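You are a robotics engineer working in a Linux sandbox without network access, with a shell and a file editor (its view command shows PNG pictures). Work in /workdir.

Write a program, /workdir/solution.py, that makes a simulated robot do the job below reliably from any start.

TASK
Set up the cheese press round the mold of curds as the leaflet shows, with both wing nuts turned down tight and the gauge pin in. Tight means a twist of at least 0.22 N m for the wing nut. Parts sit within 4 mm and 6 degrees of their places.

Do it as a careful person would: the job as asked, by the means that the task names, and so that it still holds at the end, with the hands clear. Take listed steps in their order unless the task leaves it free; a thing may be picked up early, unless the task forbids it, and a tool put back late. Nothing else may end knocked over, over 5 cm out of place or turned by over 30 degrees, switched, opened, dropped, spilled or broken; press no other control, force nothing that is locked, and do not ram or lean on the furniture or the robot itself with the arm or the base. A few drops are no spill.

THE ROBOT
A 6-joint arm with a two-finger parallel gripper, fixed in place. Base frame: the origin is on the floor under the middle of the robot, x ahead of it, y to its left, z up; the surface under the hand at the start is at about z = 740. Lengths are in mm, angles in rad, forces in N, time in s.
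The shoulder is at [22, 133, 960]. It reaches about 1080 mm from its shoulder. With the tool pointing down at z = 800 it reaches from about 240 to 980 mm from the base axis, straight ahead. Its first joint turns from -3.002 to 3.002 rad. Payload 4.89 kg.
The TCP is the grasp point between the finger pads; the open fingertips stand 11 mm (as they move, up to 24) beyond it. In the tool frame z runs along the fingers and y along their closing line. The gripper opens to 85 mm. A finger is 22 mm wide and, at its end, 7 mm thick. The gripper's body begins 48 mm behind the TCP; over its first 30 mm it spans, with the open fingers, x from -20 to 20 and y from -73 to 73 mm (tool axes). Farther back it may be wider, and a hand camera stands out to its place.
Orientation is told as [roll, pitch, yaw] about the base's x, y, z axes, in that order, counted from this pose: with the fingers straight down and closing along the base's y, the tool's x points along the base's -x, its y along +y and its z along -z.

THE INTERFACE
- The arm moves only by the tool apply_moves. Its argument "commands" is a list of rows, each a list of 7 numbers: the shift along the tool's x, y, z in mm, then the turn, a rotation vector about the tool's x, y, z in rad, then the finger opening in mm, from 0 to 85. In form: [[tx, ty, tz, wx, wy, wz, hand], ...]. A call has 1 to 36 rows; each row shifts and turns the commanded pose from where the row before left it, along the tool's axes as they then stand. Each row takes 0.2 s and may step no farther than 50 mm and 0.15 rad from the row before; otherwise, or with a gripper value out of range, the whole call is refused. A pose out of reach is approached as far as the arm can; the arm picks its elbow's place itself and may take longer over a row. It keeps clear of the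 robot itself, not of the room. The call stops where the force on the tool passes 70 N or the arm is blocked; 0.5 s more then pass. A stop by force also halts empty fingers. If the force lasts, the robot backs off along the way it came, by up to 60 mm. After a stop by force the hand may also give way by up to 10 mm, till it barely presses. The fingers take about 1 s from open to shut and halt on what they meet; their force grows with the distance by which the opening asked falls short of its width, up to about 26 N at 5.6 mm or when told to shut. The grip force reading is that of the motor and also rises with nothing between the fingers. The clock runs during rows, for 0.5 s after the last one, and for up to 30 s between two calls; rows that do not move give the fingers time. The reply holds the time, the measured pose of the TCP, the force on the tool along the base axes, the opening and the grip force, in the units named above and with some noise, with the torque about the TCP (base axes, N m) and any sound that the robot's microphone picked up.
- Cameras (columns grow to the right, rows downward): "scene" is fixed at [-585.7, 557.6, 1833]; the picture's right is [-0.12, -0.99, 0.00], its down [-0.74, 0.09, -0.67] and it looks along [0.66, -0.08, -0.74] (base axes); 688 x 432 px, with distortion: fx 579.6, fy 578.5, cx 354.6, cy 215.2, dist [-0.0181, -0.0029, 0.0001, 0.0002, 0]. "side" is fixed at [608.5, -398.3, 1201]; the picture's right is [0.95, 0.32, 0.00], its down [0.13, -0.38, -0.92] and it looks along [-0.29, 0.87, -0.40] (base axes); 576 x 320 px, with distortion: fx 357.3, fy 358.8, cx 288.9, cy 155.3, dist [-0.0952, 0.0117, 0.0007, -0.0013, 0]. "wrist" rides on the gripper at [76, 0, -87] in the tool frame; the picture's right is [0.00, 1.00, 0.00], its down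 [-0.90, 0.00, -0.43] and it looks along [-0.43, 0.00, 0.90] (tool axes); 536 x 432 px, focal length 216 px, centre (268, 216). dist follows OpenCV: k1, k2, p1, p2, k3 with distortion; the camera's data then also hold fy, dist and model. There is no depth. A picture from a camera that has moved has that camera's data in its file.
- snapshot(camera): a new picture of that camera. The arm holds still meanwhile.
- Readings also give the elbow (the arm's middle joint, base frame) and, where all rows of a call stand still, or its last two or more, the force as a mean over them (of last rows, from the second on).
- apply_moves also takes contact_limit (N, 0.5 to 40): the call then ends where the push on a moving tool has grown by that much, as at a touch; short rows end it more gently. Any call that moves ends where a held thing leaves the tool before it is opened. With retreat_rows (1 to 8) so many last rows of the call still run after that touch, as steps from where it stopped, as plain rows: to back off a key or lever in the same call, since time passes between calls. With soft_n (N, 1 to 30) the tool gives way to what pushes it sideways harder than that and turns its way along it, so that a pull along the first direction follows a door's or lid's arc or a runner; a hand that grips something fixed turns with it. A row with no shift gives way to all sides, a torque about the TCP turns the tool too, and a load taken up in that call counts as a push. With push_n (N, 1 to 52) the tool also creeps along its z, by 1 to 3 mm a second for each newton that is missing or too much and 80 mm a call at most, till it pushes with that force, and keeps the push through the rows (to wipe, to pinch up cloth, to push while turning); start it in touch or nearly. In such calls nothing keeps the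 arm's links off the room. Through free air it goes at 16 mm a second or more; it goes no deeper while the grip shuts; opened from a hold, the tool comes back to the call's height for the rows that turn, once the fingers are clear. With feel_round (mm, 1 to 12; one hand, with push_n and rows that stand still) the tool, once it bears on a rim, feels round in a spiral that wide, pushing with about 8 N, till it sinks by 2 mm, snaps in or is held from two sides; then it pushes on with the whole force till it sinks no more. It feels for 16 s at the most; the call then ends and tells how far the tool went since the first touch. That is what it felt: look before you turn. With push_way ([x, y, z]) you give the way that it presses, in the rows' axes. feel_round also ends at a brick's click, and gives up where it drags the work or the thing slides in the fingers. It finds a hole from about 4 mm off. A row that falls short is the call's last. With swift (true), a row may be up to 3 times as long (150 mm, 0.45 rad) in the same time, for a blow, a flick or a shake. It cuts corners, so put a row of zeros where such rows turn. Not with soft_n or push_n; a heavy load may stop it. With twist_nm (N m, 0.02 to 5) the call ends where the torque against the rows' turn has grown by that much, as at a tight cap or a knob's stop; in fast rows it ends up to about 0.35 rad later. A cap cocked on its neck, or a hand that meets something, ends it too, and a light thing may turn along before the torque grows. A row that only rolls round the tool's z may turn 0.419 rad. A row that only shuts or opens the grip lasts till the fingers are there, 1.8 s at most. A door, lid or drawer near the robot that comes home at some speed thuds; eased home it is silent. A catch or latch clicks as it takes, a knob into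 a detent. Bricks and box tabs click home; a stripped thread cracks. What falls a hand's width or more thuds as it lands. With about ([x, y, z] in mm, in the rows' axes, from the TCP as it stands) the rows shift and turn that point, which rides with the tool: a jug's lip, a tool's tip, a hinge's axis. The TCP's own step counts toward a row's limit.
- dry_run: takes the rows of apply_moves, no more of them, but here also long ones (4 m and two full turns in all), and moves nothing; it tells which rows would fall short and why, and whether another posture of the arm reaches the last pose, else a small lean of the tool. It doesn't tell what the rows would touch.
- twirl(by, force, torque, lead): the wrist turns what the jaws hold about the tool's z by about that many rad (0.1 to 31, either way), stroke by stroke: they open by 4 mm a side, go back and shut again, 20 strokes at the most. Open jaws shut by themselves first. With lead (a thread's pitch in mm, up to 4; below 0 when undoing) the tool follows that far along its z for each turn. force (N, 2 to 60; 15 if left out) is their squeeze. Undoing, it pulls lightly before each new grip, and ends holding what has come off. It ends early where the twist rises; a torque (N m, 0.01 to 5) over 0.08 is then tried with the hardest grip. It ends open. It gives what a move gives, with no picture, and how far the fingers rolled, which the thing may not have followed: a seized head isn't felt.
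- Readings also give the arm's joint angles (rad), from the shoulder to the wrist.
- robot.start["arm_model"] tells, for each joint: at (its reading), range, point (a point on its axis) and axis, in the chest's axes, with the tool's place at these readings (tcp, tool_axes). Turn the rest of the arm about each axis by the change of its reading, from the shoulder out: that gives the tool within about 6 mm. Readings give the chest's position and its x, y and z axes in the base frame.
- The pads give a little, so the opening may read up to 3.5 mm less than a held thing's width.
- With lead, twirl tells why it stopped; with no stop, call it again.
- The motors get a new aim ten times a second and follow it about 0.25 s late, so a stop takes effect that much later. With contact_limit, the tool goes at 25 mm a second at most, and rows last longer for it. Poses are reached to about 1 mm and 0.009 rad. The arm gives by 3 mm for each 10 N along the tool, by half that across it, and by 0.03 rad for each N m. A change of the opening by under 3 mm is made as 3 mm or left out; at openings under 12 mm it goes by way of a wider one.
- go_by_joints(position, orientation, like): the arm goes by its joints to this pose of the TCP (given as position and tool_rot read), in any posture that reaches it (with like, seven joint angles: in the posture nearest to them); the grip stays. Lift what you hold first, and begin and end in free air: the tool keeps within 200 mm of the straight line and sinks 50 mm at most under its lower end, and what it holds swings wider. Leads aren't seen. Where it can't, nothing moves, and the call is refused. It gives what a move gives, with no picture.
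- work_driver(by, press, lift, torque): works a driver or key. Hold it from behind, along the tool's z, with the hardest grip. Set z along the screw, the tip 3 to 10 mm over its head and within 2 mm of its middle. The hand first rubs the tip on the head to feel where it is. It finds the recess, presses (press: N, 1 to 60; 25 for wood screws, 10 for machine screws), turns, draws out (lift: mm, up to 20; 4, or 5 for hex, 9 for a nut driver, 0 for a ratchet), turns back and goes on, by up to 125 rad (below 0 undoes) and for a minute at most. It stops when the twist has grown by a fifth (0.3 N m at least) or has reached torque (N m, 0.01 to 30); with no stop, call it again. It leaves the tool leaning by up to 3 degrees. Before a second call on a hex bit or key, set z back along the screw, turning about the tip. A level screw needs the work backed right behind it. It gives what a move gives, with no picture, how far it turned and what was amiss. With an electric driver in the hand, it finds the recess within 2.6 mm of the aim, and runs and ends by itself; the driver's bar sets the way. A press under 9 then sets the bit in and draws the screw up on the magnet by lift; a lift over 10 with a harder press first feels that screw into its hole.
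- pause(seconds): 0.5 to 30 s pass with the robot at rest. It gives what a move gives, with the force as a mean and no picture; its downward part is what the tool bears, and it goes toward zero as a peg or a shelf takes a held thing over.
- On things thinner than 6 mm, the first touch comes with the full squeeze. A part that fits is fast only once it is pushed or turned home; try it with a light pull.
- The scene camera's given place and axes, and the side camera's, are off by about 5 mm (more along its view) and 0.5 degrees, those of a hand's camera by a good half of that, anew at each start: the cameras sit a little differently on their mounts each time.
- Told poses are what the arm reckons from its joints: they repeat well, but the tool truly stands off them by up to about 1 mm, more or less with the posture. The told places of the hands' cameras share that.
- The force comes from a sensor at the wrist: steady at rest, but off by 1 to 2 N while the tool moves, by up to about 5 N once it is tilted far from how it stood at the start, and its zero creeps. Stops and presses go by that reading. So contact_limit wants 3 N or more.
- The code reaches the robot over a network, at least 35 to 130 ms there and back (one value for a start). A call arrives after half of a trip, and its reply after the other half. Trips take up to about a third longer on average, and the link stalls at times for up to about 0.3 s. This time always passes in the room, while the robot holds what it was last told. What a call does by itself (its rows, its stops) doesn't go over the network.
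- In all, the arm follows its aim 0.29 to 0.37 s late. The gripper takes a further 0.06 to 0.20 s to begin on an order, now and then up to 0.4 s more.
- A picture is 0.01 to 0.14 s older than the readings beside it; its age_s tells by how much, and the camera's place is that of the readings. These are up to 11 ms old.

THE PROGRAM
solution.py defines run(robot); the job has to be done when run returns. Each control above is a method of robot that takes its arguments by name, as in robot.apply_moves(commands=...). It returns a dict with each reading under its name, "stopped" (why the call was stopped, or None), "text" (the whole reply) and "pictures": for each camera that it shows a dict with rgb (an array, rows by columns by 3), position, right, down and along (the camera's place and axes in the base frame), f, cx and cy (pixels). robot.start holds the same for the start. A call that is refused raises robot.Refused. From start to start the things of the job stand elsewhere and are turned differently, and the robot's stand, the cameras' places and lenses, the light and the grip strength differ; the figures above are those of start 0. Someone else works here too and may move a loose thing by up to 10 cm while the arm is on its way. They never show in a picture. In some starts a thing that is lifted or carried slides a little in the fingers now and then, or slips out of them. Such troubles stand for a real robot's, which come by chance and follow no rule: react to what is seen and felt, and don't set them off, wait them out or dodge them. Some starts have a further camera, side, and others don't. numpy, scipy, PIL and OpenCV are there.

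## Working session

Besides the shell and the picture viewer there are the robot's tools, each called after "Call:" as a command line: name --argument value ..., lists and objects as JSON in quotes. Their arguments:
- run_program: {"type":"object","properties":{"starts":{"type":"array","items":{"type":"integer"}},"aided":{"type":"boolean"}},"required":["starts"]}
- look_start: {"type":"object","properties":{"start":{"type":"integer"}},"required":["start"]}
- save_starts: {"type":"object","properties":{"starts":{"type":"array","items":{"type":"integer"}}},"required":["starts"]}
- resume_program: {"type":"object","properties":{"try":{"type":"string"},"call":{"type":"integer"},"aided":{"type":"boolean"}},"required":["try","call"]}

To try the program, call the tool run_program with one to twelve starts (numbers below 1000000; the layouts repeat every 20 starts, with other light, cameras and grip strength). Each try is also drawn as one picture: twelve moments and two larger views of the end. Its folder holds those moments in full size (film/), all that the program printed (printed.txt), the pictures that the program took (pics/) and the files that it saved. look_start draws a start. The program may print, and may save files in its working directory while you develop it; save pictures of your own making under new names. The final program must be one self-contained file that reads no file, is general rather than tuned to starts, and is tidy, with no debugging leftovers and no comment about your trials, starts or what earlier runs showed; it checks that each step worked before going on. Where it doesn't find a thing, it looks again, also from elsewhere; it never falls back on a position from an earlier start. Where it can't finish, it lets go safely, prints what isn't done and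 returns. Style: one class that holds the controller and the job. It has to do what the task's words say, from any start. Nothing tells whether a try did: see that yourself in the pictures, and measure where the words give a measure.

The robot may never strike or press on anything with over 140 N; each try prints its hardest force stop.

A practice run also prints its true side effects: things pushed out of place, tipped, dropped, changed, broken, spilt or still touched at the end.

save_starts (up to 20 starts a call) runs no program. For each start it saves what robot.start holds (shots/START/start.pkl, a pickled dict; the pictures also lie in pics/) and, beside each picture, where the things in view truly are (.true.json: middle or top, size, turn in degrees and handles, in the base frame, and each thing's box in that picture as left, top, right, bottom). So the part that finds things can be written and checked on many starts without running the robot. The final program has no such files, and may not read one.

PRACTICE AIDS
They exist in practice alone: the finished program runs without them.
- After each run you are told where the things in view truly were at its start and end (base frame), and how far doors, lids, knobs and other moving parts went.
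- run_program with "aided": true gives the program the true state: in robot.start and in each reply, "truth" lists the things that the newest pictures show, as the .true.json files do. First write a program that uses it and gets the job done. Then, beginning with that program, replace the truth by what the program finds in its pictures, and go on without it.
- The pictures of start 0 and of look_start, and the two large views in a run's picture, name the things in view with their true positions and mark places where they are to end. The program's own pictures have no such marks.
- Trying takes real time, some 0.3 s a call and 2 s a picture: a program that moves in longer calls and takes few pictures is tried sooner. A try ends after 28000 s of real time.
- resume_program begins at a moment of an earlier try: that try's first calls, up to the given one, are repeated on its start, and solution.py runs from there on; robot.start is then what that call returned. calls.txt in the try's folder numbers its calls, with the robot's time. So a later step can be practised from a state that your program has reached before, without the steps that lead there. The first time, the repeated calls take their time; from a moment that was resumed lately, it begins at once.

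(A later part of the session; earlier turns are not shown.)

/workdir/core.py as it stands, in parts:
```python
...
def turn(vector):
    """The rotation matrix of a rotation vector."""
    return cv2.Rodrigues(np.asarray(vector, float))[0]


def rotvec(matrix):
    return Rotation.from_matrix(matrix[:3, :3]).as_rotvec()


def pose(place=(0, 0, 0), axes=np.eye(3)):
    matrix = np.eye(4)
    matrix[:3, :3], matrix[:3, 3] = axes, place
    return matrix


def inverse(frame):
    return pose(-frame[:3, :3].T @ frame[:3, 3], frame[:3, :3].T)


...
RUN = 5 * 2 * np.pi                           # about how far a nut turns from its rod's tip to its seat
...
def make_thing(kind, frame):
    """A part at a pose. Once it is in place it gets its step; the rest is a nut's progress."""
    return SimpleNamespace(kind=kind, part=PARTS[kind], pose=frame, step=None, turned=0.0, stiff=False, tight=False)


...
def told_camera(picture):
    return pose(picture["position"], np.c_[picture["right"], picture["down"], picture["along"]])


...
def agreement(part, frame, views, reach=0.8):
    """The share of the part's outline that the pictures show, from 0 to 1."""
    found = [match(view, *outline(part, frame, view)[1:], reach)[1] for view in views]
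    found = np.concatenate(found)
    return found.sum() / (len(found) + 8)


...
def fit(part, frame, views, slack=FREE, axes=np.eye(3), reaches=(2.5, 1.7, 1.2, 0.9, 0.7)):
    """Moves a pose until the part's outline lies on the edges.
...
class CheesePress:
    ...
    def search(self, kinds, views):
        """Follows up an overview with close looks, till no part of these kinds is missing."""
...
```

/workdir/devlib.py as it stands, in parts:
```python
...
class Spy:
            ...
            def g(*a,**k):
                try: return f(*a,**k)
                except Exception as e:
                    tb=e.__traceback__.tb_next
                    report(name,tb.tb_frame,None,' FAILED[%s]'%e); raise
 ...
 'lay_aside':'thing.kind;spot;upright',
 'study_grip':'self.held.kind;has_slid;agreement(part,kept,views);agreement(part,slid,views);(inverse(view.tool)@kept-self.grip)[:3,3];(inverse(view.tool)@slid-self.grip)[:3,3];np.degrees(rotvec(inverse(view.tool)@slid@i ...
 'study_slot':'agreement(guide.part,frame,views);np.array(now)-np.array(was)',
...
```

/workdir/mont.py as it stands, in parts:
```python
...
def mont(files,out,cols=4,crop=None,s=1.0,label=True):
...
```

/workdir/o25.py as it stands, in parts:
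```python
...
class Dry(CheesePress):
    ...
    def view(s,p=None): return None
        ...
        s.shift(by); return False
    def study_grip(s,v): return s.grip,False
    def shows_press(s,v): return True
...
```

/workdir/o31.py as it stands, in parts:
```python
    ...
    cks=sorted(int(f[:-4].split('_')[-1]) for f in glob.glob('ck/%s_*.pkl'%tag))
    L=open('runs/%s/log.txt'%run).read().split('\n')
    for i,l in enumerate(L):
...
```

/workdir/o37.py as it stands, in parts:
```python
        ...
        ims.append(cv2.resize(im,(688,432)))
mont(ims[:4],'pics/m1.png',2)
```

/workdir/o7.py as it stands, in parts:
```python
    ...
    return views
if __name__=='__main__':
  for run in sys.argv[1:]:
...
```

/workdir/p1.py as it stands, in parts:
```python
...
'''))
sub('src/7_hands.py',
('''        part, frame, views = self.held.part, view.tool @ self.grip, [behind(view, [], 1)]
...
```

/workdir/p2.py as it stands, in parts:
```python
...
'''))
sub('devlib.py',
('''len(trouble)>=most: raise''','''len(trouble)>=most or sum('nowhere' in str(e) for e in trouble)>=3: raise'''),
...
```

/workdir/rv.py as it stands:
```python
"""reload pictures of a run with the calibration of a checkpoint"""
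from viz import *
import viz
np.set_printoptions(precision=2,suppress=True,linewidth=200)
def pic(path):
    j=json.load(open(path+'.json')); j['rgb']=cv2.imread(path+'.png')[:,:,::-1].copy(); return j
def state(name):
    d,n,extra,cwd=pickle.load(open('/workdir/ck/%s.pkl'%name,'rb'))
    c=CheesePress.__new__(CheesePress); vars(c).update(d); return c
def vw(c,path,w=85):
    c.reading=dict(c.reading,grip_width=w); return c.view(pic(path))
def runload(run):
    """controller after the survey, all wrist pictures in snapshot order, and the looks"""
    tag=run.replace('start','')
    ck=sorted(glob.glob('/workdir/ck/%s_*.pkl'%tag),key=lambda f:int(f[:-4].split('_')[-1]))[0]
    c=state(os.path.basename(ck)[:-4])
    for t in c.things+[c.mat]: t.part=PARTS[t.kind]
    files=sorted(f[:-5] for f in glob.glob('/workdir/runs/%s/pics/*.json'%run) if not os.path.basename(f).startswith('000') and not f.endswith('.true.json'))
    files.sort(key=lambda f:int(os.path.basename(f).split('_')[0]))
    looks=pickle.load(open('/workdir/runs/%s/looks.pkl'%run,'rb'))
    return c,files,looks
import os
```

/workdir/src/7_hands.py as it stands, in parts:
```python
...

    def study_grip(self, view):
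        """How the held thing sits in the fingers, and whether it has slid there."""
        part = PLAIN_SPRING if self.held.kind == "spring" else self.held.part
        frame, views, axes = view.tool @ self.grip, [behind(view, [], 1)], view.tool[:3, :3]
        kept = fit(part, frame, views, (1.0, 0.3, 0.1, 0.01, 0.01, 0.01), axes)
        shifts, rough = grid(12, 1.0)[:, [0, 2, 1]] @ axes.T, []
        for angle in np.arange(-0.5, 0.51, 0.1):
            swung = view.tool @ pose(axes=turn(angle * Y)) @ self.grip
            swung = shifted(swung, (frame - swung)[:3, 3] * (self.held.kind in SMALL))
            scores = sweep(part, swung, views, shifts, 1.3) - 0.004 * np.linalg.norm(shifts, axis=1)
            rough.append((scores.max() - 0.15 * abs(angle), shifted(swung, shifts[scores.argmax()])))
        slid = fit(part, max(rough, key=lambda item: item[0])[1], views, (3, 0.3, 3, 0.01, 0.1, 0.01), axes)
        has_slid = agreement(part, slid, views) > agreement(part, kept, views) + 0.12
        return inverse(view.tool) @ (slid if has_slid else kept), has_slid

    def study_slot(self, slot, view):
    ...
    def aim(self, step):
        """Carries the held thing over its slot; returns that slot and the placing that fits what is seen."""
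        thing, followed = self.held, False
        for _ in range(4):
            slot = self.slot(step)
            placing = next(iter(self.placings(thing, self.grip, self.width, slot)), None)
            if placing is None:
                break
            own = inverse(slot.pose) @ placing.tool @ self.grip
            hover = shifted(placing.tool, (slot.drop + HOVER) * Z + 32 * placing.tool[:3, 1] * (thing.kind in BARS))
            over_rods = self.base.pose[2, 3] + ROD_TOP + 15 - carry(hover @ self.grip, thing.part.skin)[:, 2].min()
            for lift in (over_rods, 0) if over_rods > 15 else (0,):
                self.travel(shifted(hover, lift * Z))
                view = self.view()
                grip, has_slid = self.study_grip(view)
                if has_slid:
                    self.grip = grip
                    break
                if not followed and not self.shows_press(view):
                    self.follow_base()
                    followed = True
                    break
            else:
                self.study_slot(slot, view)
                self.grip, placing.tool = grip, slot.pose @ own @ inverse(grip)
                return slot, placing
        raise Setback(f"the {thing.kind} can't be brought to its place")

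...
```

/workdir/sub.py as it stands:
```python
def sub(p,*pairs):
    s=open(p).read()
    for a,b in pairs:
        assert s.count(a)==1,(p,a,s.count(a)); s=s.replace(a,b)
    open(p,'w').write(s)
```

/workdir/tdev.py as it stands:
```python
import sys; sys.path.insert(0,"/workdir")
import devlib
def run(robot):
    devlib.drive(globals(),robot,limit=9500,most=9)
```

Call:
run_program --starts '[52,97,33,62]'

```text
start 52: the program ran to its end; ended at 1086 s after 576 calls; force stops 0; side effects: none; picture: runs/033_start52/film.png
truly, at the start (base frame, mm): cheese press base middle [502.0, 672.0, 853.0], turned -45.0 degrees; whey dish middle [371.0, 866.0, 763.0], turned -45.0 degrees; curd mold middle [230.0, 909.0, 784.0], turned -45.0 degrees; follower disc middle [143.0, 727.0, 762.0], turned -69.0 degrees; pusher block middle [109.0, 894.0, 767.0], turned 82.0 degrees; press bar middle [363.0, 588.0, 760.0], turned -51.0 degrees; top bar middle [721.0, 559.0, 758.0], turned 3.0 degrees; spring seat middle [698.0, 381.0, 756.0], turned -57.0 degrees; press spring middle [677.0, 422.0, 768.0], turned -69.0 degrees; brass collar middle [619.0, 343.0, 756.0], turned 18.0 degrees; spring seat middle [771.0, 322.0, 744.0], turned -141.0 degrees; press spring middle [568.0, 362.0, 768.0], turned 139.0 degrees; brass collar middle [515.0, 385.0, 756.0], turned 154.0 degrees; gauge pin middle [672.0, 311.0, 792.0], turned -45.0 degrees; wing nut middle [582.0, 406.0, 760.0], turned -53.0 degrees; wing nut middle [537.0, 289.0, 749.0], turned 126.0 degrees
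truly, at the end (base frame, mm): cheese press base middle [501.0, 672.0, 853.0], turned -45.0 degrees; whey dish middle [500.0, 672.0, 790.0], turned -84.0 degrees; curd mold middle [500.0, 671.0, 815.0], turned -95.0 degrees; follower disc middle [500.0, 672.0, 837.0], turned -74.0 degrees; pusher block middle [500.0, 673.0, 850.0], turned 26.0 degrees; press bar middle [502.0, 672.0, 877.0], turned -45.0 degrees; top bar middle [501.0, 673.0, 931.0], turned -45.0 degrees; spring seat middle [435.0, 739.0, 889.0], turned -26.0 degrees; press spring middle [567.0, 605.0, 909.0], turned -37.0 degrees; brass collar middle [569.0, 605.0, 941.0], turned 50.0 degrees; spring seat middle [568.0, 605.0, 889.0], turned -151.0 degrees; press spring middle [433.0, 740.0, 909.0], turned -141.0 degrees; brass collar middle [434.0, 739.0, 941.0], turned -120.0 degrees; gauge pin middle [502.0, 672.0, 925.0], turned -10.0 degrees; wing nut middle [434.0, 739.0, 955.0], turned 154.0 degrees; wing nut middle [568.0, 605.0, 955.0], turned 106.0 degrees
real 5236 s, cpu 70 s, setbacks []

start 97: the program ran to its end; ended at 1327 s after 688 calls; force stops 0; side effects: none; picture: runs/033_start97/film.png
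truly, at the start (base frame, mm): cheese press base middle [414.0, 583.0, 853.0], turned -46.0 degrees; whey dish middle [265.0, 760.0, 763.0], turned -45.0 degrees; curd mold middle [154.0, 871.0, 784.0], turned -129.0 degrees; follower disc middle [160.0, 624.0, 766.0], turned 146.0 degrees; pusher block middle [-28.0, 690.0, 766.0], turned -92.0 degrees; press bar middle [327.0, 425.0, 760.0], turned 134.0 degrees; top bar middle [661.0, 421.0, 758.0], turned -45.0 degrees; spring seat middle [525.0, 235.0, 756.0], turned 105.0 degrees; press spring middle [409.0, 241.0, 749.0], turned 134.0 degrees; brass collar middle [638.0, 262.0, 756.0], turned 170.0 degrees; spring seat middle [396.0, 277.0, 753.0], turned -43.0 degrees; press spring middle [559.0, 416.0, 768.0], turned 138.0 degrees; brass collar middle [438.0, 332.0, 756.0], turned -171.0 degrees; gauge pin middle [566.0, 205.0, 792.0], turned -45.0 degrees; wing nut middle [714.0, 273.0, 750.0], turned 69.0 degrees; wing nut middle [456.0, 216.0, 750.0], turned 118.0 degrees
truly, at the end (base frame, mm): cheese press base middle [414.0, 583.0, 853.0], turned -46.0 degrees; whey dish middle [414.0, 583.0, 790.0], turned -39.0 degrees; curd mold middle [413.0, 584.0, 815.0], turned 166.0 degrees; follower disc middle [413.0, 583.0, 837.0], turned 119.0 degrees; pusher block middle [413.0, 584.0, 850.0], turned -93.0 degrees; press bar middle [414.0, 584.0, 877.0], turned 134.0 degrees; top bar middle [413.0, 583.0, 931.0], turned -46.0 degrees; spring seat middle [480.0, 515.0, 889.0], turned 151.0 degrees; press spring middle [479.0, 516.0, 909.0], turned 97.0 degrees; brass collar middle [480.0, 515.0, 941.0], turned 179.0 degrees; spring seat middle [347.0, 651.0, 889.0], turned -74.0 degrees; press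 spring middle [347.0, 649.0, 909.0], turned 160.0 degrees; brass collar middle [347.0, 651.0, 941.0], turned -162.0 degrees; gauge pin middle [412.0, 583.0, 925.0], turned 30.0 degrees; wing nut middle [348.0, 651.0, 955.0], turned 163.0 degrees; wing nut middle [481.0, 515.0, 955.0], turned 179.0 degrees
real 6498 s, cpu 107 s, setbacks []

start 33: the program ran to its end; ended at 1114 s after 603 calls; force stops 0; side effects: none; picture: runs/033_start33/film.png
truly, at the start (base frame, mm): cheese press base middle [490.0, 619.0, 853.0], turned -47.0 degrees; whey dish middle [336.0, 831.0, 763.0], turned -45.0 degrees; curd mold middle [194.0, 873.0, 784.0], turned -45.0 degrees; follower disc middle [176.0, 671.0, 766.0], turned 124.0 degrees; pusher block middle [53.0, 835.0, 767.0], turned -68.0 degrees; press bar middle [377.0, 524.0, 760.0], turned -46.0 degrees; top bar middle [684.0, 528.0, 758.0], turned -153.0 degrees; spring seat middle [479.0, 358.0, 756.0], turned -96.0 degrees; press spring middle [602.0, 360.0, 768.0], turned -33.0 degrees; brass collar middle [698.0, 418.0, 756.0], turned 30.0 degrees; spring seat middle [540.0, 392.0, 756.0], turned -13.0 degrees; press spring middle [489.0, 307.0, 756.0], turned 9.0 degrees; brass collar middle [551.0, 200.0, 744.0], turned -128.0 degrees; gauge pin middle [636.0, 276.0, 792.0], turned -45.0 degrees; wing nut middle [591.0, 315.0, 760.0], turned -62.0 degrees; wing nut middle [622.0, 183.0, 749.0], turned -53.0 degrees
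truly, at the end (base frame, mm): cheese press base middle [490.0, 619.0, 853.0], turned -47.0 degrees; whey dish middle [490.0, 620.0, 790.0], turned -59.0 degrees; curd mold middle [491.0, 619.0, 815.0], turned -96.0 degrees; follower disc middle [490.0, 619.0, 837.0], turned 123.0 degrees; pusher block middle [490.0, 619.0, 850.0], turned -149.0 degrees; press bar middle [490.0, 620.0, 877.0], turned -47.0 degrees; top bar middle [490.0, 620.0, 931.0], turned 133.0 degrees; spring seat middle [426.0, 689.0, 889.0], turned -33.0 degrees; press spring middle [555.0, 550.0, 909.0], turned -32.0 degrees; brass collar middle [425.0, 689.0, 941.0], turned 41.0 degrees; spring seat middle [555.0, 550.0, 889.0], turned 3.0 degrees; press spring middle [426.0, 690.0, 909.0], turned 30.0 degrees; brass collar middle [556.0, 550.0, 941.0], turned -111.0 degrees; gauge pin middle [491.0, 620.0, 925.0], turned -11.0 degrees; wing nut middle [425.0, 688.0, 955.0], turned 147.0 degrees; wing nut middle [555.0, 550.0, 955.0], turned 116.0 degrees
real 5304 s, cpu 77 s, setbacks []

start 62: the program ran to its end; ended at 1194 s after 643 calls; force stops 0; side effects: none; picture: runs/033_start62/film.png
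truly, at the start (base frame, mm): cheese press base middle [573.0, 582.0, 853.0], turned 133.0 degrees; whey dish middle [407.0, 760.0, 763.0], turned -45.0 degrees; curd mold middle [265.0, 803.0, 784.0], turned -45.0 degrees; follower disc middle [293.0, 654.0, 766.0], turned -45.0 degrees; pusher block middle [180.0, 679.0, 771.0], turned -32.0 degrees; press bar middle [374.0, 491.0, 760.0], turned -18.0 degrees; top bar middle [803.0, 421.0, 758.0], turned -45.0 degrees; spring seat middle [626.0, 173.0, 744.0], turned 2.0 degrees; press spring middle [781.0, 365.0, 768.0], turned -108.0 degrees; brass collar middle [780.0, 274.0, 756.0], turned -148.0 degrees; spring seat middle [589.0, 308.0, 756.0], turned -69.0 degrees; press spring middle [542.0, 292.0, 768.0], turned 157.0 degrees; brass collar middle [621.0, 233.0, 756.0], turned 60.0 degrees; gauge pin middle [707.0, 205.0, 792.0], turned -45.0 degrees; wing nut middle [663.0, 304.0, 760.0], turned 31.0 degrees; wing nut middle [694.0, 446.0, 760.0], turned -142.0 degrees
truly, at the end (base frame, mm): cheese press base middle [573.0, 581.0, 853.0], turned 133.0 degrees; whey dish middle [573.0, 582.0, 790.0], turned -83.0 degrees; curd mold middle [573.0, 581.0, 815.0], turned -20.0 degrees; follower disc middle [573.0, 580.0, 837.0], turned -31.0 degrees; pusher block middle [572.0, 580.0, 850.0], turned -59.0 degrees; press bar middle [574.0, 581.0, 877.0], turned -47.0 degrees; top bar middle [573.0, 582.0, 931.0], turned -47.0 degrees; spring seat middle [638.0, 512.0, 889.0], turned -11.0 degrees; press spring middle [637.0, 513.0, 909.0], turned -80.0 degrees; brass collar middle [638.0, 513.0, 941.0], turned -157.0 degrees; spring seat middle [509.0, 652.0, 889.0], turned -70.0 degrees; press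 spring middle [508.0, 651.0, 909.0], turned -142.0 degrees; brass collar middle [509.0, 652.0, 941.0], turned 56.0 degrees; gauge pin middle [572.0, 582.0, 925.0], turned 7.0 degrees; wing nut middle [638.0, 512.0, 955.0], turned 69.0 degrees; wing nut middle [509.0, 651.0, 955.0], turned -160.0 degrees
real 5786 s, cpu 100 s, setbacks ['stopped in row 15: the held thing left the tool; the command']
```

```bash
cd /workdir; cat > chk.sh <<'E'
for r in "$@"; do echo == $r; L=runs/$r/log.txt
grep -o "{'[a-z][^}]*}$" $L | grep -v "mean force" | sed 's/[0-9.]\+/N/g' | sort | uniq -c | cut -c1-200
grep -v '^  #' $L | grep -E 'FAILED|push_clear|lay_aside|follow_base [0-9.]* True|study_grip [a-z ]* True| lower [a-z ]* [1-9]' | grep -vE 'study_grip (dish|pusher)' | cut -c1-130
grep -v '^  #' $L | grep stroke | tail -2 | cut -c1-100
grep ' check ' $L | awk '{printf "%s ", $0}' | sed 's/#[0-9]* check //g; s/\[[^]]*\]//g; s/ - / /g; s/  */ /g'; echo
grep ' find ' $L | grep -v FAILED | sed 's/#[0-9]* find //; s/\[.*//' | awk '{printf "%s:%d ", $1, $NF}'; echo
done
E
bash chk.sh 033_start52 033_start97 033_start33 033_start62
```

```text
== 033_start52
#80 study_grip mold True 0.34 0.70 [0.01 1.32 0.09] [-0.51  0.88  7.29] [-0.56 -0.28 -0.  ]
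#172 lower press bar 1 1.47
#196 study_grip seat True 0.29 0.57 [0.66 0.18 0.01] [-2.75  0.05 -0.54] [-0.   -2.02 -0.  ]
#207 lower seat 1 3.84
#530 stroke -1.77 0.62 0.98 32.04 True
#548 stroke -1.66 1.12 0.99 32.54 True
dish 0.59 0.41 mold 0.68 0.33 follower 0.61 0.52 pusher 0.68 0.57 press bar 0.79 0.69 seat 0.65 0.56 seat 0.71 0.62 spring 0.36 0.24 spring 0.42 0.26 top bar 0.74 0.64 collar 0.63 0.57 collar 0.62 0.52 nut 0.50 0.41 nut 0.54 0.43 pin 0.53 0.43 
dish:501 mold:316 follower:183 pusher:110 press:426 seat:72 seat:67 spring:101 spring:115 top:358 collar:82 collar:74 nut:62 nut:50 pin:80 
== 033_start97
#100 study_grip mold True 0.60 0.73 [0.54 1.15 0.23] [0.25 0.43 1.68] [-0.17 -0.32 -0.  ]
#132 study_grip follower True 0.46 0.59 [0.01 0.03 0.08] [-0.12 -0.07  2.21] [ 0.04 -2.84  0.  ]
#189 study_grip press bar True 0.65 0.78 [0.93 0.02 0.07] [1.15 0.02 1.71] [0.01 0.4  0.13]
#243 lower seat 5 3.17
#301 study_grip spring True 0.48 0.61 [-0.14 -0.11 -0.  ] [ 9.25 -0.08 -0.85] [ -0.05 -10.13   0.14]
#332 lower spring 5 34.21
#457 push_clear nut True [ 0.71 -0.71  0.  ]
#532 lay_aside nut [676.17 329.78 752.61] False
#570 lower nut 3 0.99
#681 lower pin 2 -0.02
#639 stroke -2.14 0.84 1.15 32.25 True
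#652 stroke -2.45 0.56 1.07 31.98 True
dish 0.58 0.38 mold 0.67 0.57 follower 0.61 0.32 pusher 0.63 0.54 press bar 0.79 0.69 seat 0.62 0.54 seat 0.69 0.59 spring 0.40 0.26 spring 0.41 0.29 top bar 0.77 0.51 collar 0.61 0.43 collar 0.65 0.57 nut 0.52 0.42 nut 0.53 0.21 pin 0.56 0.45 
dish:446 mold:332 follower:135 pusher:95 press:429 seat:74 seat:39 spring:58 spring:90 top:409 collar:68 collar:77 nut:53 nut:55 nut:33 nut:66 pin:77 
== 033_start33
#176 lower press bar 1 -0.15
#238 lower seat 1 1.29
#325 lower top bar 1 -0.41
#357 lower collar 1 1.80
#421 lower nut 1 1.07
#461 lay_aside nut [563.75 358.42 751.81] False
#560 stroke -1.68 0.58 1.15 31.99 True
#575 stroke -1.65 0.84 1.35 32.26 True
dish 0.66 0.49 mold 0.67 0.57 follower 0.67 0.55 pusher 0.73 0.64 press bar 0.82 0.72 seat 0.70 0.61 seat 0.71 0.61 spring 0.47 0.34 spring 0.51 0.37 top bar 0.85 0.75 collar 0.64 0.55 collar 0.68 0.61 nut 0.58 0.48 nut 0.55 0.25 pin 0.65 0.55 
dish:432 mold:348 follower:160 pusher:123 press:461 seat:81 seat:71 spring:113 spring:120 top:372 collar:75 collar:83 nut:72 nut:71 nut:67 pin:86 
== 033_start62
      1 {'heard': 'thud'}
#109 aim FAILED[stopped in row 15: the held thing left the tool; the commanded pose is now the measured one] mold 0 [-0. -0. -1.]
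#109 advance FAILED[stopped in row 15: the held thing left the tool; the commanded pose is now the measured one] mold 228.80 702.5
#234 lower press bar 3 0.27
#322 lower spring 1 -0.52
#378 lower top bar 1 -0.43
#602 stroke -1.27 1.17 1.23 32.57 True
#615 stroke -2.72 0.59 1.24 32.00 True
dish 0.54 0.34 mold 0.65 0.55 follower 0.59 0.39 pusher 0.69 0.58 press bar 0.78 0.54 seat 0.65 0.57 seat 0.67 0.59 spring 0.40 0.25 spring 0.38 0.24 top bar 0.73 0.63 collar 0.57 0.48 collar 0.62 0.54 nut 0.56 0.45 nut 0.51 0.20 pin 0.53 0.45 
dish:481 mold:318 mold:297 follower:144 pusher:71 press:377 seat:67 seat:76 spring:72 spring:88 top:451 collar:64 collar:78 nut:40 nut:54 pin:74 
```

```bash
cd /workdir && grep -v '^  #' runs/033_start97/log.txt | awk -F'[# ]' '$2>=212 && $2<=340' | cut -c1-170; grep -E '^  #(29[5-9]|30[0-9]|31[0-2]) ' runs/033_start97/log.txt | cut -c1-170; ls runs/033_start97/pics | grep -E '^(29|30)' 
```

```text
#215 reach 1.78 0.60 True [-0.44  0.11 -1.45]
#217 pick seat z [-0. -0. -1.] seen 0.53 w 25.60 25.90 grip [-0.38  0.   19.58]
#217 take seat 0 0.06
#219 study_grip seat False 0.53 0.55 [0.02 0.07 0.03] [-1.    0.04  1.51] [ 0.09  0.5  -0.  ]
#219 shows_press True 1075.30
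#219 study_slot 0.54 [[ 1.36 -0.43 -0.  ]]
#219 aim seat 3 [ 0.01  0.   -1.  ]
#223 tap [480. 515.] 72 3 (37.27 [-0.29  0.15])
#227 tap [481. 515.] 41.27 3 (37.57 [ 0.72 -0.24])
#231 tap [481. 514.] 41.57 3 (41.37 [ 1.63 -0.94])
#235 tap [481. 514.] 45.37 3 (40.07 [ 0.3 -0. ])
#239 tap [482. 515.] 44.07 3 (44.17 [ 1.8  -0.48])
#243 tap [480. 515.] 48.17 3 (3.17 [0.38 0.22])
#243 lower seat 5 3.17
#249 check seat 0.62 0.54 [ 0.27  0.08 -0.65] [ 96.39   0.92 112.  ] -
#249 advance seat 477.40 1629.34 68.39
#255 find seat 0.54 39.54 [395.84 276.66 753.35] axis 0.00 - True
#263 reach 0.60 1.22 False [ 0.36 -0.06 -1.81]
#265 pick seat z [ 0.03 -0.38 -0.93] seen 0.51 w 25.60 25.60 grip [-6.28  0.   16.59]
#265 take seat 0 2.58
#267 study_grip seat False 0.58 0.59 [ 0.92 -0.11  0.02] [ 0.1  -0.1   1.16] [-0.03 -0.1   0.13]
#267 shows_press False -54.69
#271 follow_base 0.60 False
#273 study_grip seat False 0.55 0.56 [ 0.97 -0.1   0.01] [ 0.23 -0.1   1.02] [-0.05 -0.16  0.18]
#273 study_slot 0.42 [[0. 0. 0.]]
#273 aim seat 18 [ 0.49  0.83 -0.26]
#277 tap [338. 636.] 72 18 (17.68 [0.41 0.27])
#277 lower seat 0 17.68
#283 check seat 0.69 0.59 [ 1.76 -0.26 -0.2 ] [-93.58   1.08 112.  ] -
#283 advance seat 540.10 1885.92 72.29
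#289 find spring 0.44 58.75 [408.57 240.87 749.12] axis 0.00 - True
#297 reach 1.27 0.60 True [-0.1   0.34 -1.56]
#299 pick spring z [-0.19 -0.18 -0.97] seen 0.41 w 17 17.20 grip [ 0.43  0.   18.15]
#299 take spring 0 1.61
#301 study_grip spring True 0.48 0.61 [-0.14 -0.11 -0.  ] [ 9.25 -0.08 -0.85] [ -0.05 -10.13   0.14]
#303 study_grip spring False 0.35 0.46 [ 1.98 -0.08  0.02] [-6.59  0.06 -1.5 ] [-0.03  0.16  0.07]
#303 shows_press False -110.15
#307 follow_base 0.60 False
#309 study_grip spring False 0.37 0.43 [1.89 0.14 0.02] [-6.67  0.04 -1.28] [-0.06 -1.12  0.14]
#309 study_slot 0.53 [[0. 0. 0.]]
#309 aim spring 0 [ 0.65  0.63 -0.42]
#314 tap [472. 508.] 64 -1.50 (47.61 [-0.02 -0.35])
#318 tap [471. 509.] 64 -1.50 (48.21 [0.07 0.11])
#322 tap [471. 507.] 64 -1.50 (26.01 [-1.13 -2.46])
#326 tap [470. 507.] 64 -1.50 (48.01 [ 0.22 -0.2 ])
#329 tap [472. 507.] 64 -1.50 (37.81 [-1.9  -1.61])
#332 tap [471. 507.] 64 -1.50 (34.21 [-1.25 -1.62])
#332 lower spring 5 34.21
#338 check spring 0.40 0.26 [-0.21  1.03 -0.22] [ 94.12   0.57 132.  ] -
#338 advance spring 640.40 2382.61 78.03
  #295 R1950 apply n=8 {'contact_limit': 4.0} t=563 p=[412.3 244.1 768.3] r=[-0.1 14.2 42.9] F=[ 1.3 -0.3  0.4] M=[ 0.05  0.17 -0.01] w=29.2 g=0 j6=-0.39  
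  #296 R1955 apply n=5 {'contact_limit': 4.0} t=565 p=[412.4 244.1 765.6] r=[ 0.  14.2 42.9] F=[ 1.  -0.2  0.6] M=[ 0.04  0.12 -0.01] w=29.2 g=0 j6=-0.39 stopped in row 5
  #297 R1958 apply n=1  t=566 p=[412.1 244.2 766.5] r=[-0.1 14.2 42.9] F=[ 1.1 -0.4 -0.1] M=[ 0.04  0.19 -0.01] w=29.2 g=0 j6=-0.39  
  #298 R1963 apply n=1  t=568 p=[412.1 244.2 766.6] r=[-0.1 14.2 42.9] F=[ 0.8 -0.5  0.1] M=[ 0.06  0.15 -0.01] w=17.2 g=25 j6=-0.39  
  #299 R1973 apply n=3 {'contact_limit': 15.0} t=570 p=[411.8 243.5 796.6] r=[-0.1 14.2 42.9] F=[ 0.7  0.  -0.3] M=[-0.01  0.12  0.  ] w=17.2 g=25 j6=-0.39  
  #300 R1994 apply n=18  t=575 p=[ 468.   504.2 1002. ] r=[  0.1 -75.1  44.2] F=[-3.8 -0.5  0.6] M=[-0.01 -0.13 -0.41] w=17.2 g=24 j6=-0.04  
  #301 R1996 snap wrist
  #302 R2005 apply n=3  t=577 p=[ 471.1  507.7 1012.4] r=[ -0.5 -65.   44.8] F=[-3.7  0.1  0.4] M=[-0.04 -0.2  -0.41] w=17.2 g=25 j6=-0.06  
  #303 R2006 snap wrist
  #304 R2020 apply n=10  t=580 p=[ 448.2  490.4 1078.1] r=[ 0.2 -0.1 44.6] F=[ 0.2 -0.1 -0.5] M=[ 0.    0.04 -0.03] w=17.2 g=25 j6=-0.09  
  #305 R2021 snap wrist
  #306 R2030 apply n=6  t=582 p=[ 320.5  619.7 1077.9] r=[ 0.  -0.2 44.6] F=[-0.3  0.1 -0.4] M=[-0.02 -0.06  0.01] w=17.2 g=24 j6=0.19  
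  #307 R2031 snap wrist
  #308 R2046 apply n=10  t=586 p=[ 472.   507.6 1014.1] r=[ -0.5 -65.   45.2] F=[-3.7  0.3  0.8] M=[-0.1  -0.14 -0.4 ] w=17.2 g=24 j6=-0.07  
  #309 R2048 snap wrist
  #310 R2053 apply n=2  t=587 p=[470.7 507.9 999.8] r=[ -0.5 -64.9  44.7] F=[-3.3  0.4  0.8] M=[-0.08 -0.16 -0.36] w=17.2 g=24 j6=-0.06  
  #311 R2058 apply n=1  t=588 p=[ 471.6  507.7 1000.7] r=[ -0.5 -65.   44.7] F=[-3.2  0.4  0.6] M=[-0.05 -0.18 -0.39] w=17.2 g=25 j6=-0.06  
  #312 R2063 apply n=2  t=590 p=[472.8 508.4 992.6] r=[ -1.4 -65.1  46. ] F=[-3.5  0.   0.6] M=[-0.03 -0.15 -0.39] w=17.2 g=25 j6=-0.07  
291_wrist.json
291_wrist.png
293_wrist.json
293_wrist.png
295_wrist.json
295_wrist.png
306_wrist.json
306_wrist.png
308_wrist.json
308_wrist.png
```

```bash
cd /workdir && cat > o38.py <<'E'
"""replay study_grip on a run's picture: RUN KIND CALL gripx gripy gripz twist"""
from o7 import *
import re
def shots(run):
    return [int(re.search(r'#(\d+)',l)[1]) for l in open('runs/%s/log.txt'%run) if ' snap ' in l]
if __name__=='__main__':
    run=sys.argv[1]; c,files,looks=runload(run); S=shots(run); ims=[]
    for n in map(int,sys.argv[2:]):
        p=pic(files[S.index(n)]); ims.append(cv2.resize(p['rgb'][150:370,158:378,::-1],(660,660),interpolation=cv2.INTER_CUBIC))
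    mont(ims,'pics/m1.png',3)
E
python3 o38.py 033_start97 301 303 305
```

```text
(no output)
```

View /workdir/pics/m1.png

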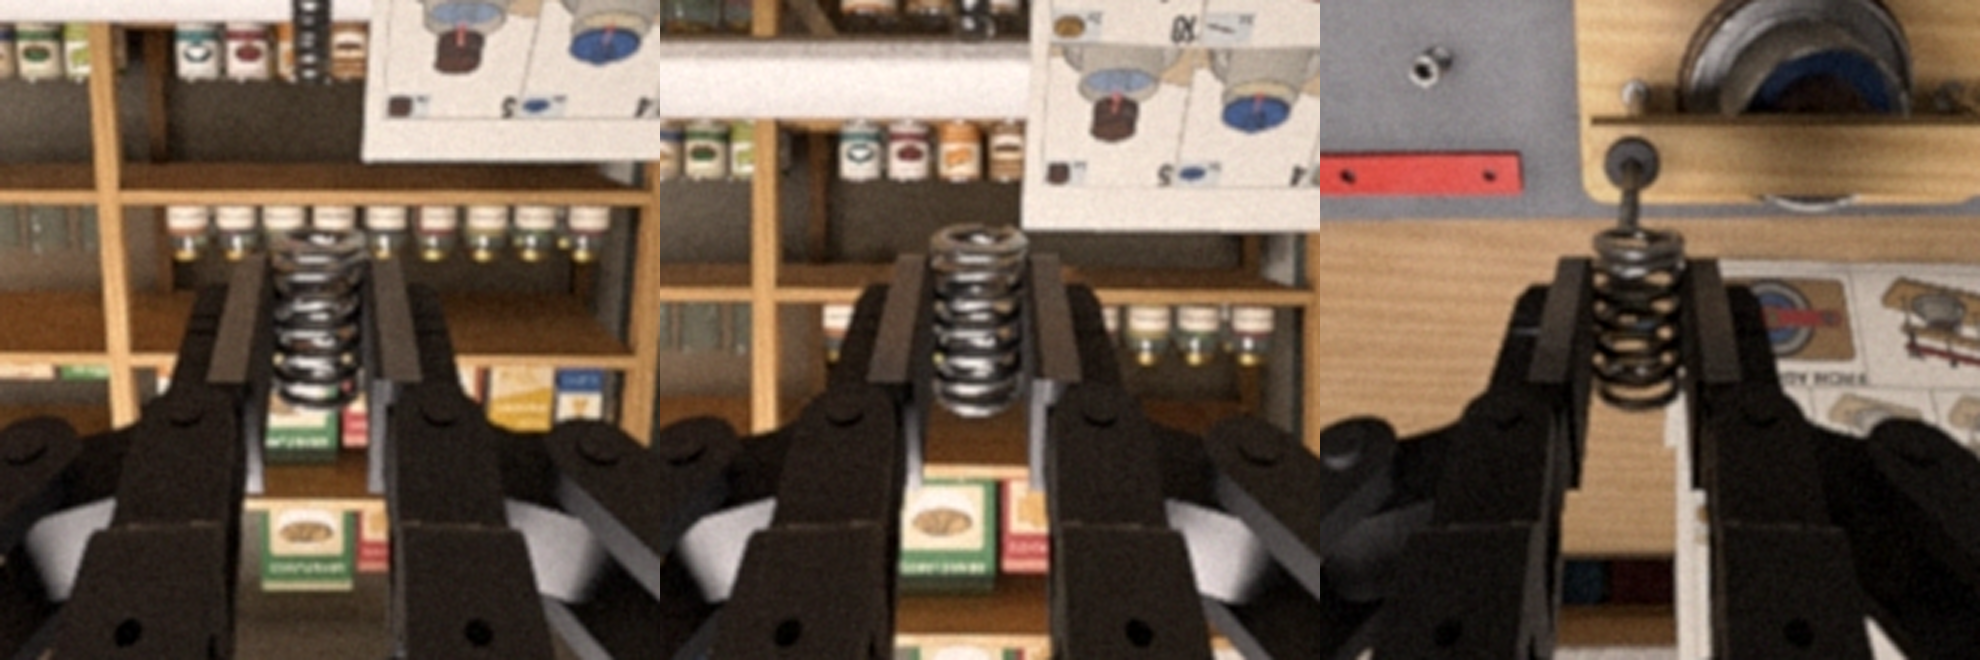

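```bash
cd /workdir && python3 - <<'E'
from sub import sub
sub('src/7_hands.py',('''    def study_grip(self, view):
        """How the held thing sits in the fingers, and whether it has slid there."""
''','''    def study_grip(self, view, original):
        """How the held thing sits in the fingers, and whether that is news.

        Clutter behind it can feign a slide, so the original grip stays in the running.
        """
'''),
('''        kept = fit(part, frame, views, (1.0, 0.3, 0.1, 0.01, 0.01, 0.01), axes)
''','''        kept, unmoved = (fit(part, view.tool @ grip, views, (1.0, 0.3, 0.1, 0.01, 0.01, 0.01), axes)
                         for grip in (self.grip, original))
'''),
('''        has_slid = agreement(part, slid, views) > agreement(part, kept, views) + 0.12
        return inverse(view.tool) @ (slid if has_slid else kept), has_slid
''','''        best = max((kept, 0), (unmoved, 0.01), (slid, 0.12), key=lambda one: agreement(part, one[0], views) - one[1])[0]
        return inverse(view.tool) @ best, best is not kept
'''),
('''        thing, followed = self.held, False
        for _ in range(4):
''','''        thing, original, followed = self.held, self.grip, False
        for _ in range(6):
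'''),
('grip, has_slid = self.study_grip(view)','grip, has_slid = self.study_grip(view, original)'))
sub('devlib.py',("'study_grip':'self.held.kind;has_slid;","'study_grip':'self.held.kind;ret[1];best is unmoved;"))
sub('o25.py',('def study_grip(s,v)','def study_grip(s,v,o)'))
E
python3 build.py tdev.py; cat > o39.py <<'E'
from o38 import *
run='033_start97'; c,files,looks=runload(run); S=shots(run)
c.held=make_thing('spring',np.eye(4))
ax=turn(np.radians(14.9)*Y)
for s in (1,-1):
    tool=c.view(pic(files[S.index(301)])).tool if False else told_camera(pic(files[S.index(301)]))@inverse(c.mount)
orig=pose((0.43,0,18.15),tool[:3,:3].T); c.grip=orig
for n in (301,303,305,307,309):
    v=vw(c,files[S.index(n)],17); g,s=c.study_grip(v,orig); print(n,s,g[:3,3],np.degrees(rotvec(g@inverse(orig))))
    if s: c.grip=g
E
python3 o39.py; timeout 200 python3 o25.py 4
```

```text
301 True [ 9.67 -0.08 17.31] [ -0.05 -10.06   0.14]
303 True [ 0.65 -0.11 18.15] [-0.07  0.03  0.28]
305 False [ 0.07 -0.05 18.15] [-0.1  -0.13  0.37]
307 False [ 0.09  0.06 18.15] [-0.09 -0.03  0.32]
309 False [ 0.72 -0.14 18.16] [-0.17  0.08  0.64]
4 21s 1297 nut: cost1.5/w15 ASIDE cost1.1/w42 short0/z0.0/w864 | nut: cost1.1/w42 short0/z-0.0/w864
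```

Call:
run_program --starts '[64,45,69,50]'

```text
start 64: the program ran to its end; ended at 1311 s after 707 calls; force stops 0; side effects: none; picture: runs/034_start64/film.png
truly, at the start (base frame, mm): cheese press base middle [396.0, 566.0, 853.0], turned -45.0 degrees; whey dish middle [265.0, 760.0, 763.0], turned -45.0 degrees; curd mold middle [124.0, 803.0, 784.0], turned -45.0 degrees; follower disc middle [147.0, 612.0, 766.0], turned 30.0 degrees; pusher block middle [-32.0, 744.0, 769.0], turned -171.0 degrees; press bar middle [290.0, 460.0, 760.0], turned -45.0 degrees; top bar middle [661.0, 421.0, 758.0], turned -45.0 degrees; spring seat middle [571.0, 320.0, 756.0], turned 178.0 degrees; press spring middle [491.0, 155.0, 756.0], turned -31.0 degrees; brass collar middle [618.0, 204.0, 756.0], turned -154.0 degrees; spring seat middle [428.0, 230.0, 744.0], turned 41.0 degrees; press spring middle [633.0, 257.0, 768.0], turned 166.0 degrees; brass collar middle [545.0, 264.0, 756.0], turned -121.0 degrees; gauge pin middle [566.0, 205.0, 792.0], turned -45.0 degrees; wing nut middle [619.0, 349.0, 760.0], turned 175.0 degrees; wing nut middle [580.0, 161.0, 760.0], turned -58.0 degrees
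truly, at the end (base frame, mm): cheese press base middle [396.0, 566.0, 853.0], turned -45.0 degrees; whey dish middle [397.0, 565.0, 790.0], turned -117.0 degrees; curd mold middle [397.0, 567.0, 815.0], turned -54.0 degrees; follower disc middle [397.0, 566.0, 837.0], turned 22.0 degrees; pusher block middle [396.0, 567.0, 850.0], turned 168.0 degrees; press bar middle [396.0, 565.0, 877.0], turned -45.0 degrees; top bar middle [396.0, 566.0, 931.0], turned -45.0 degrees; spring seat middle [463.0, 499.0, 889.0], turned -174.0 degrees; press spring middle [329.0, 632.0, 909.0], turned 71.0 degrees; brass collar middle [463.0, 499.0, 941.0], turned -150.0 degrees; spring seat middle [328.0, 633.0, 889.0], turned 81.0 degrees; press spring middle [462.0, 498.0, 909.0], turned 180.0 degrees; brass collar middle [328.0, 633.0, 941.0], turned -106.0 degrees; gauge pin middle [396.0, 567.0, 925.0], turned 25.0 degrees; wing nut middle [329.0, 633.0, 955.0], turned -29.0 degrees; wing nut middle [463.0, 499.0, 955.0], turned 1.0 degrees
real 6073 s, cpu 126 s, setbacks ['stopped in row 7: the held thing left the tool; the commande', 'stopped in row 8: the held thing left the tool; the commande', 'stopped in row 17: the held thing left the tool; the command']

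start 45: the program ran to its end; ended at 1216 s after 652 calls; force stops 0; side effects: none; picture: runs/034_start45/film.png
truly, at the start (base frame, mm): cheese press base middle [431.0, 672.0, 853.0], turned -45.0 degrees; whey dish middle [301.0, 866.0, 763.0], turned -45.0 degrees; curd mold middle [159.0, 909.0, 784.0], turned -45.0 degrees; follower disc middle [127.0, 668.0, 762.0], turned 46.0 degrees; pusher block middle [58.0, 850.0, 771.0], turned 25.0 degrees; press bar middle [325.0, 566.0, 760.0], turned -45.0 degrees; top bar middle [762.0, 481.0, 758.0], turned -129.0 degrees; spring seat middle [509.0, 260.0, 744.0], turned 132.0 degrees; press spring middle [648.0, 572.0, 768.0], turned 84.0 degrees; brass collar middle [506.0, 337.0, 756.0], turned 158.0 degrees; spring seat middle [509.0, 448.0, 756.0], turned -39.0 degrees; press spring middle [462.0, 306.0, 756.0], turned -52.0 degrees; brass collar middle [674.0, 359.0, 756.0], turned -24.0 degrees; gauge pin middle [601.0, 311.0, 792.0], turned -45.0 degrees; wing nut middle [477.0, 399.0, 760.0], turned -133.0 degrees; wing nut middle [629.0, 387.0, 760.0], turned -45.0 degrees
truly, at the end (base frame, mm): cheese press base middle [431.0, 672.0, 853.0], turned -45.0 degrees; whey dish middle [431.0, 671.0, 790.0], turned -51.0 degrees; curd mold middle [430.0, 672.0, 815.0], turned -102.0 degrees; follower disc middle [429.0, 671.0, 837.0], turned 53.0 degrees; pusher block middle [429.0, 670.0, 851.0], turned 17.0 degrees; press bar middle [478.0, 776.0, 774.0], turned -19.0 degrees; top bar middle [762.0, 481.0, 758.0], turned -129.0 degrees; spring seat middle [509.0, 260.0, 744.0], turned 132.0 degrees; press spring middle [648.0, 572.0, 768.0], turned 84.0 degrees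; brass collar middle [506.0, 337.0, 756.0], turned 158.0 degrees; spring seat middle [509.0, 448.0, 756.0], turned -39.0 degrees; press spring middle [462.0, 306.0, 756.0], turned -52.0 degrees; brass collar middle [674.0, 359.0, 756.0], turned -24.0 degrees; gauge pin middle [601.0, 311.0, 792.0], turned -45.0 degrees; wing nut middle [478.0, 400.0, 761.0], turned -133.0 degrees; wing nut middle [628.0, 388.0, 761.0], turned -45.0 degrees
CUT OFF at press bar
real 4321 s, cpu 164 s, setbacks ['the press bar is not in its place', 'the press bar is nowhere to be seen', 'the press bar is nowhere to be seen', 'the press bar is nowhere to be seen']

start 69: the program ran to its end; ended at 1326 s after 702 calls; force stops 0; side effects: none; picture: runs/034_start69/film.png
truly, at the start (base frame, mm): cheese press base middle [537.0, 495.0, 853.0], turned -45.0 degrees; whey dish middle [406.0, 690.0, 763.0], turned -45.0 degrees; curd mold middle [265.0, 732.0, 784.0], turned -45.0 degrees; follower disc middle [285.0, 459.0, 765.0], turned -132.0 degrees; pusher block middle [163.0, 603.0, 771.0], turned 32.0 degrees; press bar middle [484.0, 366.0, 760.0], turned 136.0 degrees; top bar middle [802.0, 350.0, 758.0], turned -45.0 degrees; spring seat middle [694.0, 395.0, 756.0], turned -45.0 degrees; press spring middle [594.0, 130.0, 756.0], turned -113.0 degrees; brass collar middle [605.0, 259.0, 756.0], turned 6.0 degrees; spring seat middle [751.0, 308.0, 756.0], turned 129.0 degrees; press spring middle [614.0, 198.0, 768.0], turned -115.0 degrees; brass collar middle [665.0, 272.0, 756.0], turned 38.0 degrees; gauge pin middle [707.0, 134.0, 792.0], turned -45.0 degrees; wing nut middle [678.0, 172.0, 760.0], turned -48.0 degrees; wing nut middle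 [682.0, 82.0, 760.0], turned -160.0 degrees
truly, at the end (base frame, mm): cheese press base middle [537.0, 495.0, 853.0], turned -45.0 degrees; whey dish middle [538.0, 495.0, 790.0], turned -106.0 degrees; curd mold middle [539.0, 494.0, 815.0], turned -96.0 degrees; follower disc middle [539.0, 495.0, 837.0], turned -103.0 degrees; pusher block middle [539.0, 495.0, 850.0], turned 13.0 degrees; press bar middle [538.0, 496.0, 877.0], turned 135.0 degrees; top bar middle [537.0, 497.0, 931.0], turned -45.0 degrees; spring seat middle [471.0, 563.0, 889.0], turned -31.0 degrees; press spring middle [604.0, 428.0, 909.0], turned -93.0 degrees; brass collar middle [471.0, 563.0, 941.0], turned 28.0 degrees; spring seat middle [604.0, 428.0, 889.0], turned 134.0 degrees; press spring middle [471.0, 562.0, 909.0], turned -87.0 degrees; brass collar middle [605.0, 428.0, 941.0], turned 60.0 degrees; gauge pin middle [537.0, 497.0, 925.0], turned 20.0 degrees; wing nut middle [470.0, 563.0, 955.0], turned -46.0 degrees; wing nut middle [604.0, 428.0, 955.0], turned 112.0 degrees
real 5750 s, cpu 133 s, setbacks ['stopped in row 4: the held thing left the tool; the commande']

start 50: the program ran to its end; ended at 1221 s after 679 calls; force stops 0; side effects: none; picture: runs/034_start50/film.png
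truly, at the start (base frame, mm): cheese press base middle [431.0, 460.0, 853.0], turned -45.0 degrees; whey dish middle [300.0, 654.0, 763.0], turned -45.0 degrees; curd mold middle [159.0, 697.0, 784.0], turned -45.0 degrees; follower disc middle [164.0, 518.0, 766.0], turned 146.0 degrees; pusher block middle [19.0, 566.0, 766.0], turned -5.0 degrees; press bar middle [350.0, 305.0, 760.0], turned 130.0 degrees; top bar middle [724.0, 314.0, 758.0], turned -148.0 degrees; spring seat middle [508.0, 175.0, 756.0], turned -7.0 degrees; press spring middle [498.0, 48.0, 756.0], turned -87.0 degrees; brass collar middle [687.0, 179.0, 756.0], turned -128.0 degrees; spring seat middle [555.0, 258.0, 756.0], turned 40.0 degrees; press spring middle [687.0, 125.0, 768.0], turned 81.0 degrees; brass collar middle [762.0, 145.0, 744.0], turned -96.0 degrees; gauge pin middle [601.0, 99.0, 792.0], turned -45.0 degrees; wing nut middle [480.0, 226.0, 760.0], turned -1.0 degrees; wing nut middle [615.0, 11.0, 748.0], turned -100.0 degrees
truly, at the end (base frame, mm): cheese press base middle [431.0, 460.0, 853.0], turned -45.0 degrees; whey dish middle [432.0, 460.0, 790.0], turned -109.0 degrees; curd mold middle [432.0, 460.0, 815.0], turned -45.0 degrees; follower disc middle [431.0, 461.0, 837.0], turned 91.0 degrees; pusher block middle [431.0, 461.0, 850.0], turned -24.0 degrees; press bar middle [431.0, 461.0, 877.0], turned 135.0 degrees; top bar middle [432.0, 460.0, 931.0], turned -45.0 degrees; spring seat middle [499.0, 393.0, 889.0], turned 29.0 degrees; press spring middle [366.0, 527.0, 909.0], turned 29.0 degrees; brass collar middle [364.0, 528.0, 941.0], turned -101.0 degrees; spring seat middle [364.0, 527.0, 889.0], turned 60.0 degrees; press spring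 middle [498.0, 394.0, 909.0], turned 125.0 degrees; brass collar middle [498.0, 394.0, 941.0], turned -66.0 degrees; gauge pin middle [432.0, 459.0, 925.0], turned 35.0 degrees; wing nut middle [498.0, 393.0, 955.0], turned 71.0 degrees; wing nut middle [364.0, 527.0, 955.0], turned 118.0 degrees
real 5476 s, cpu 81 s, setbacks []
```

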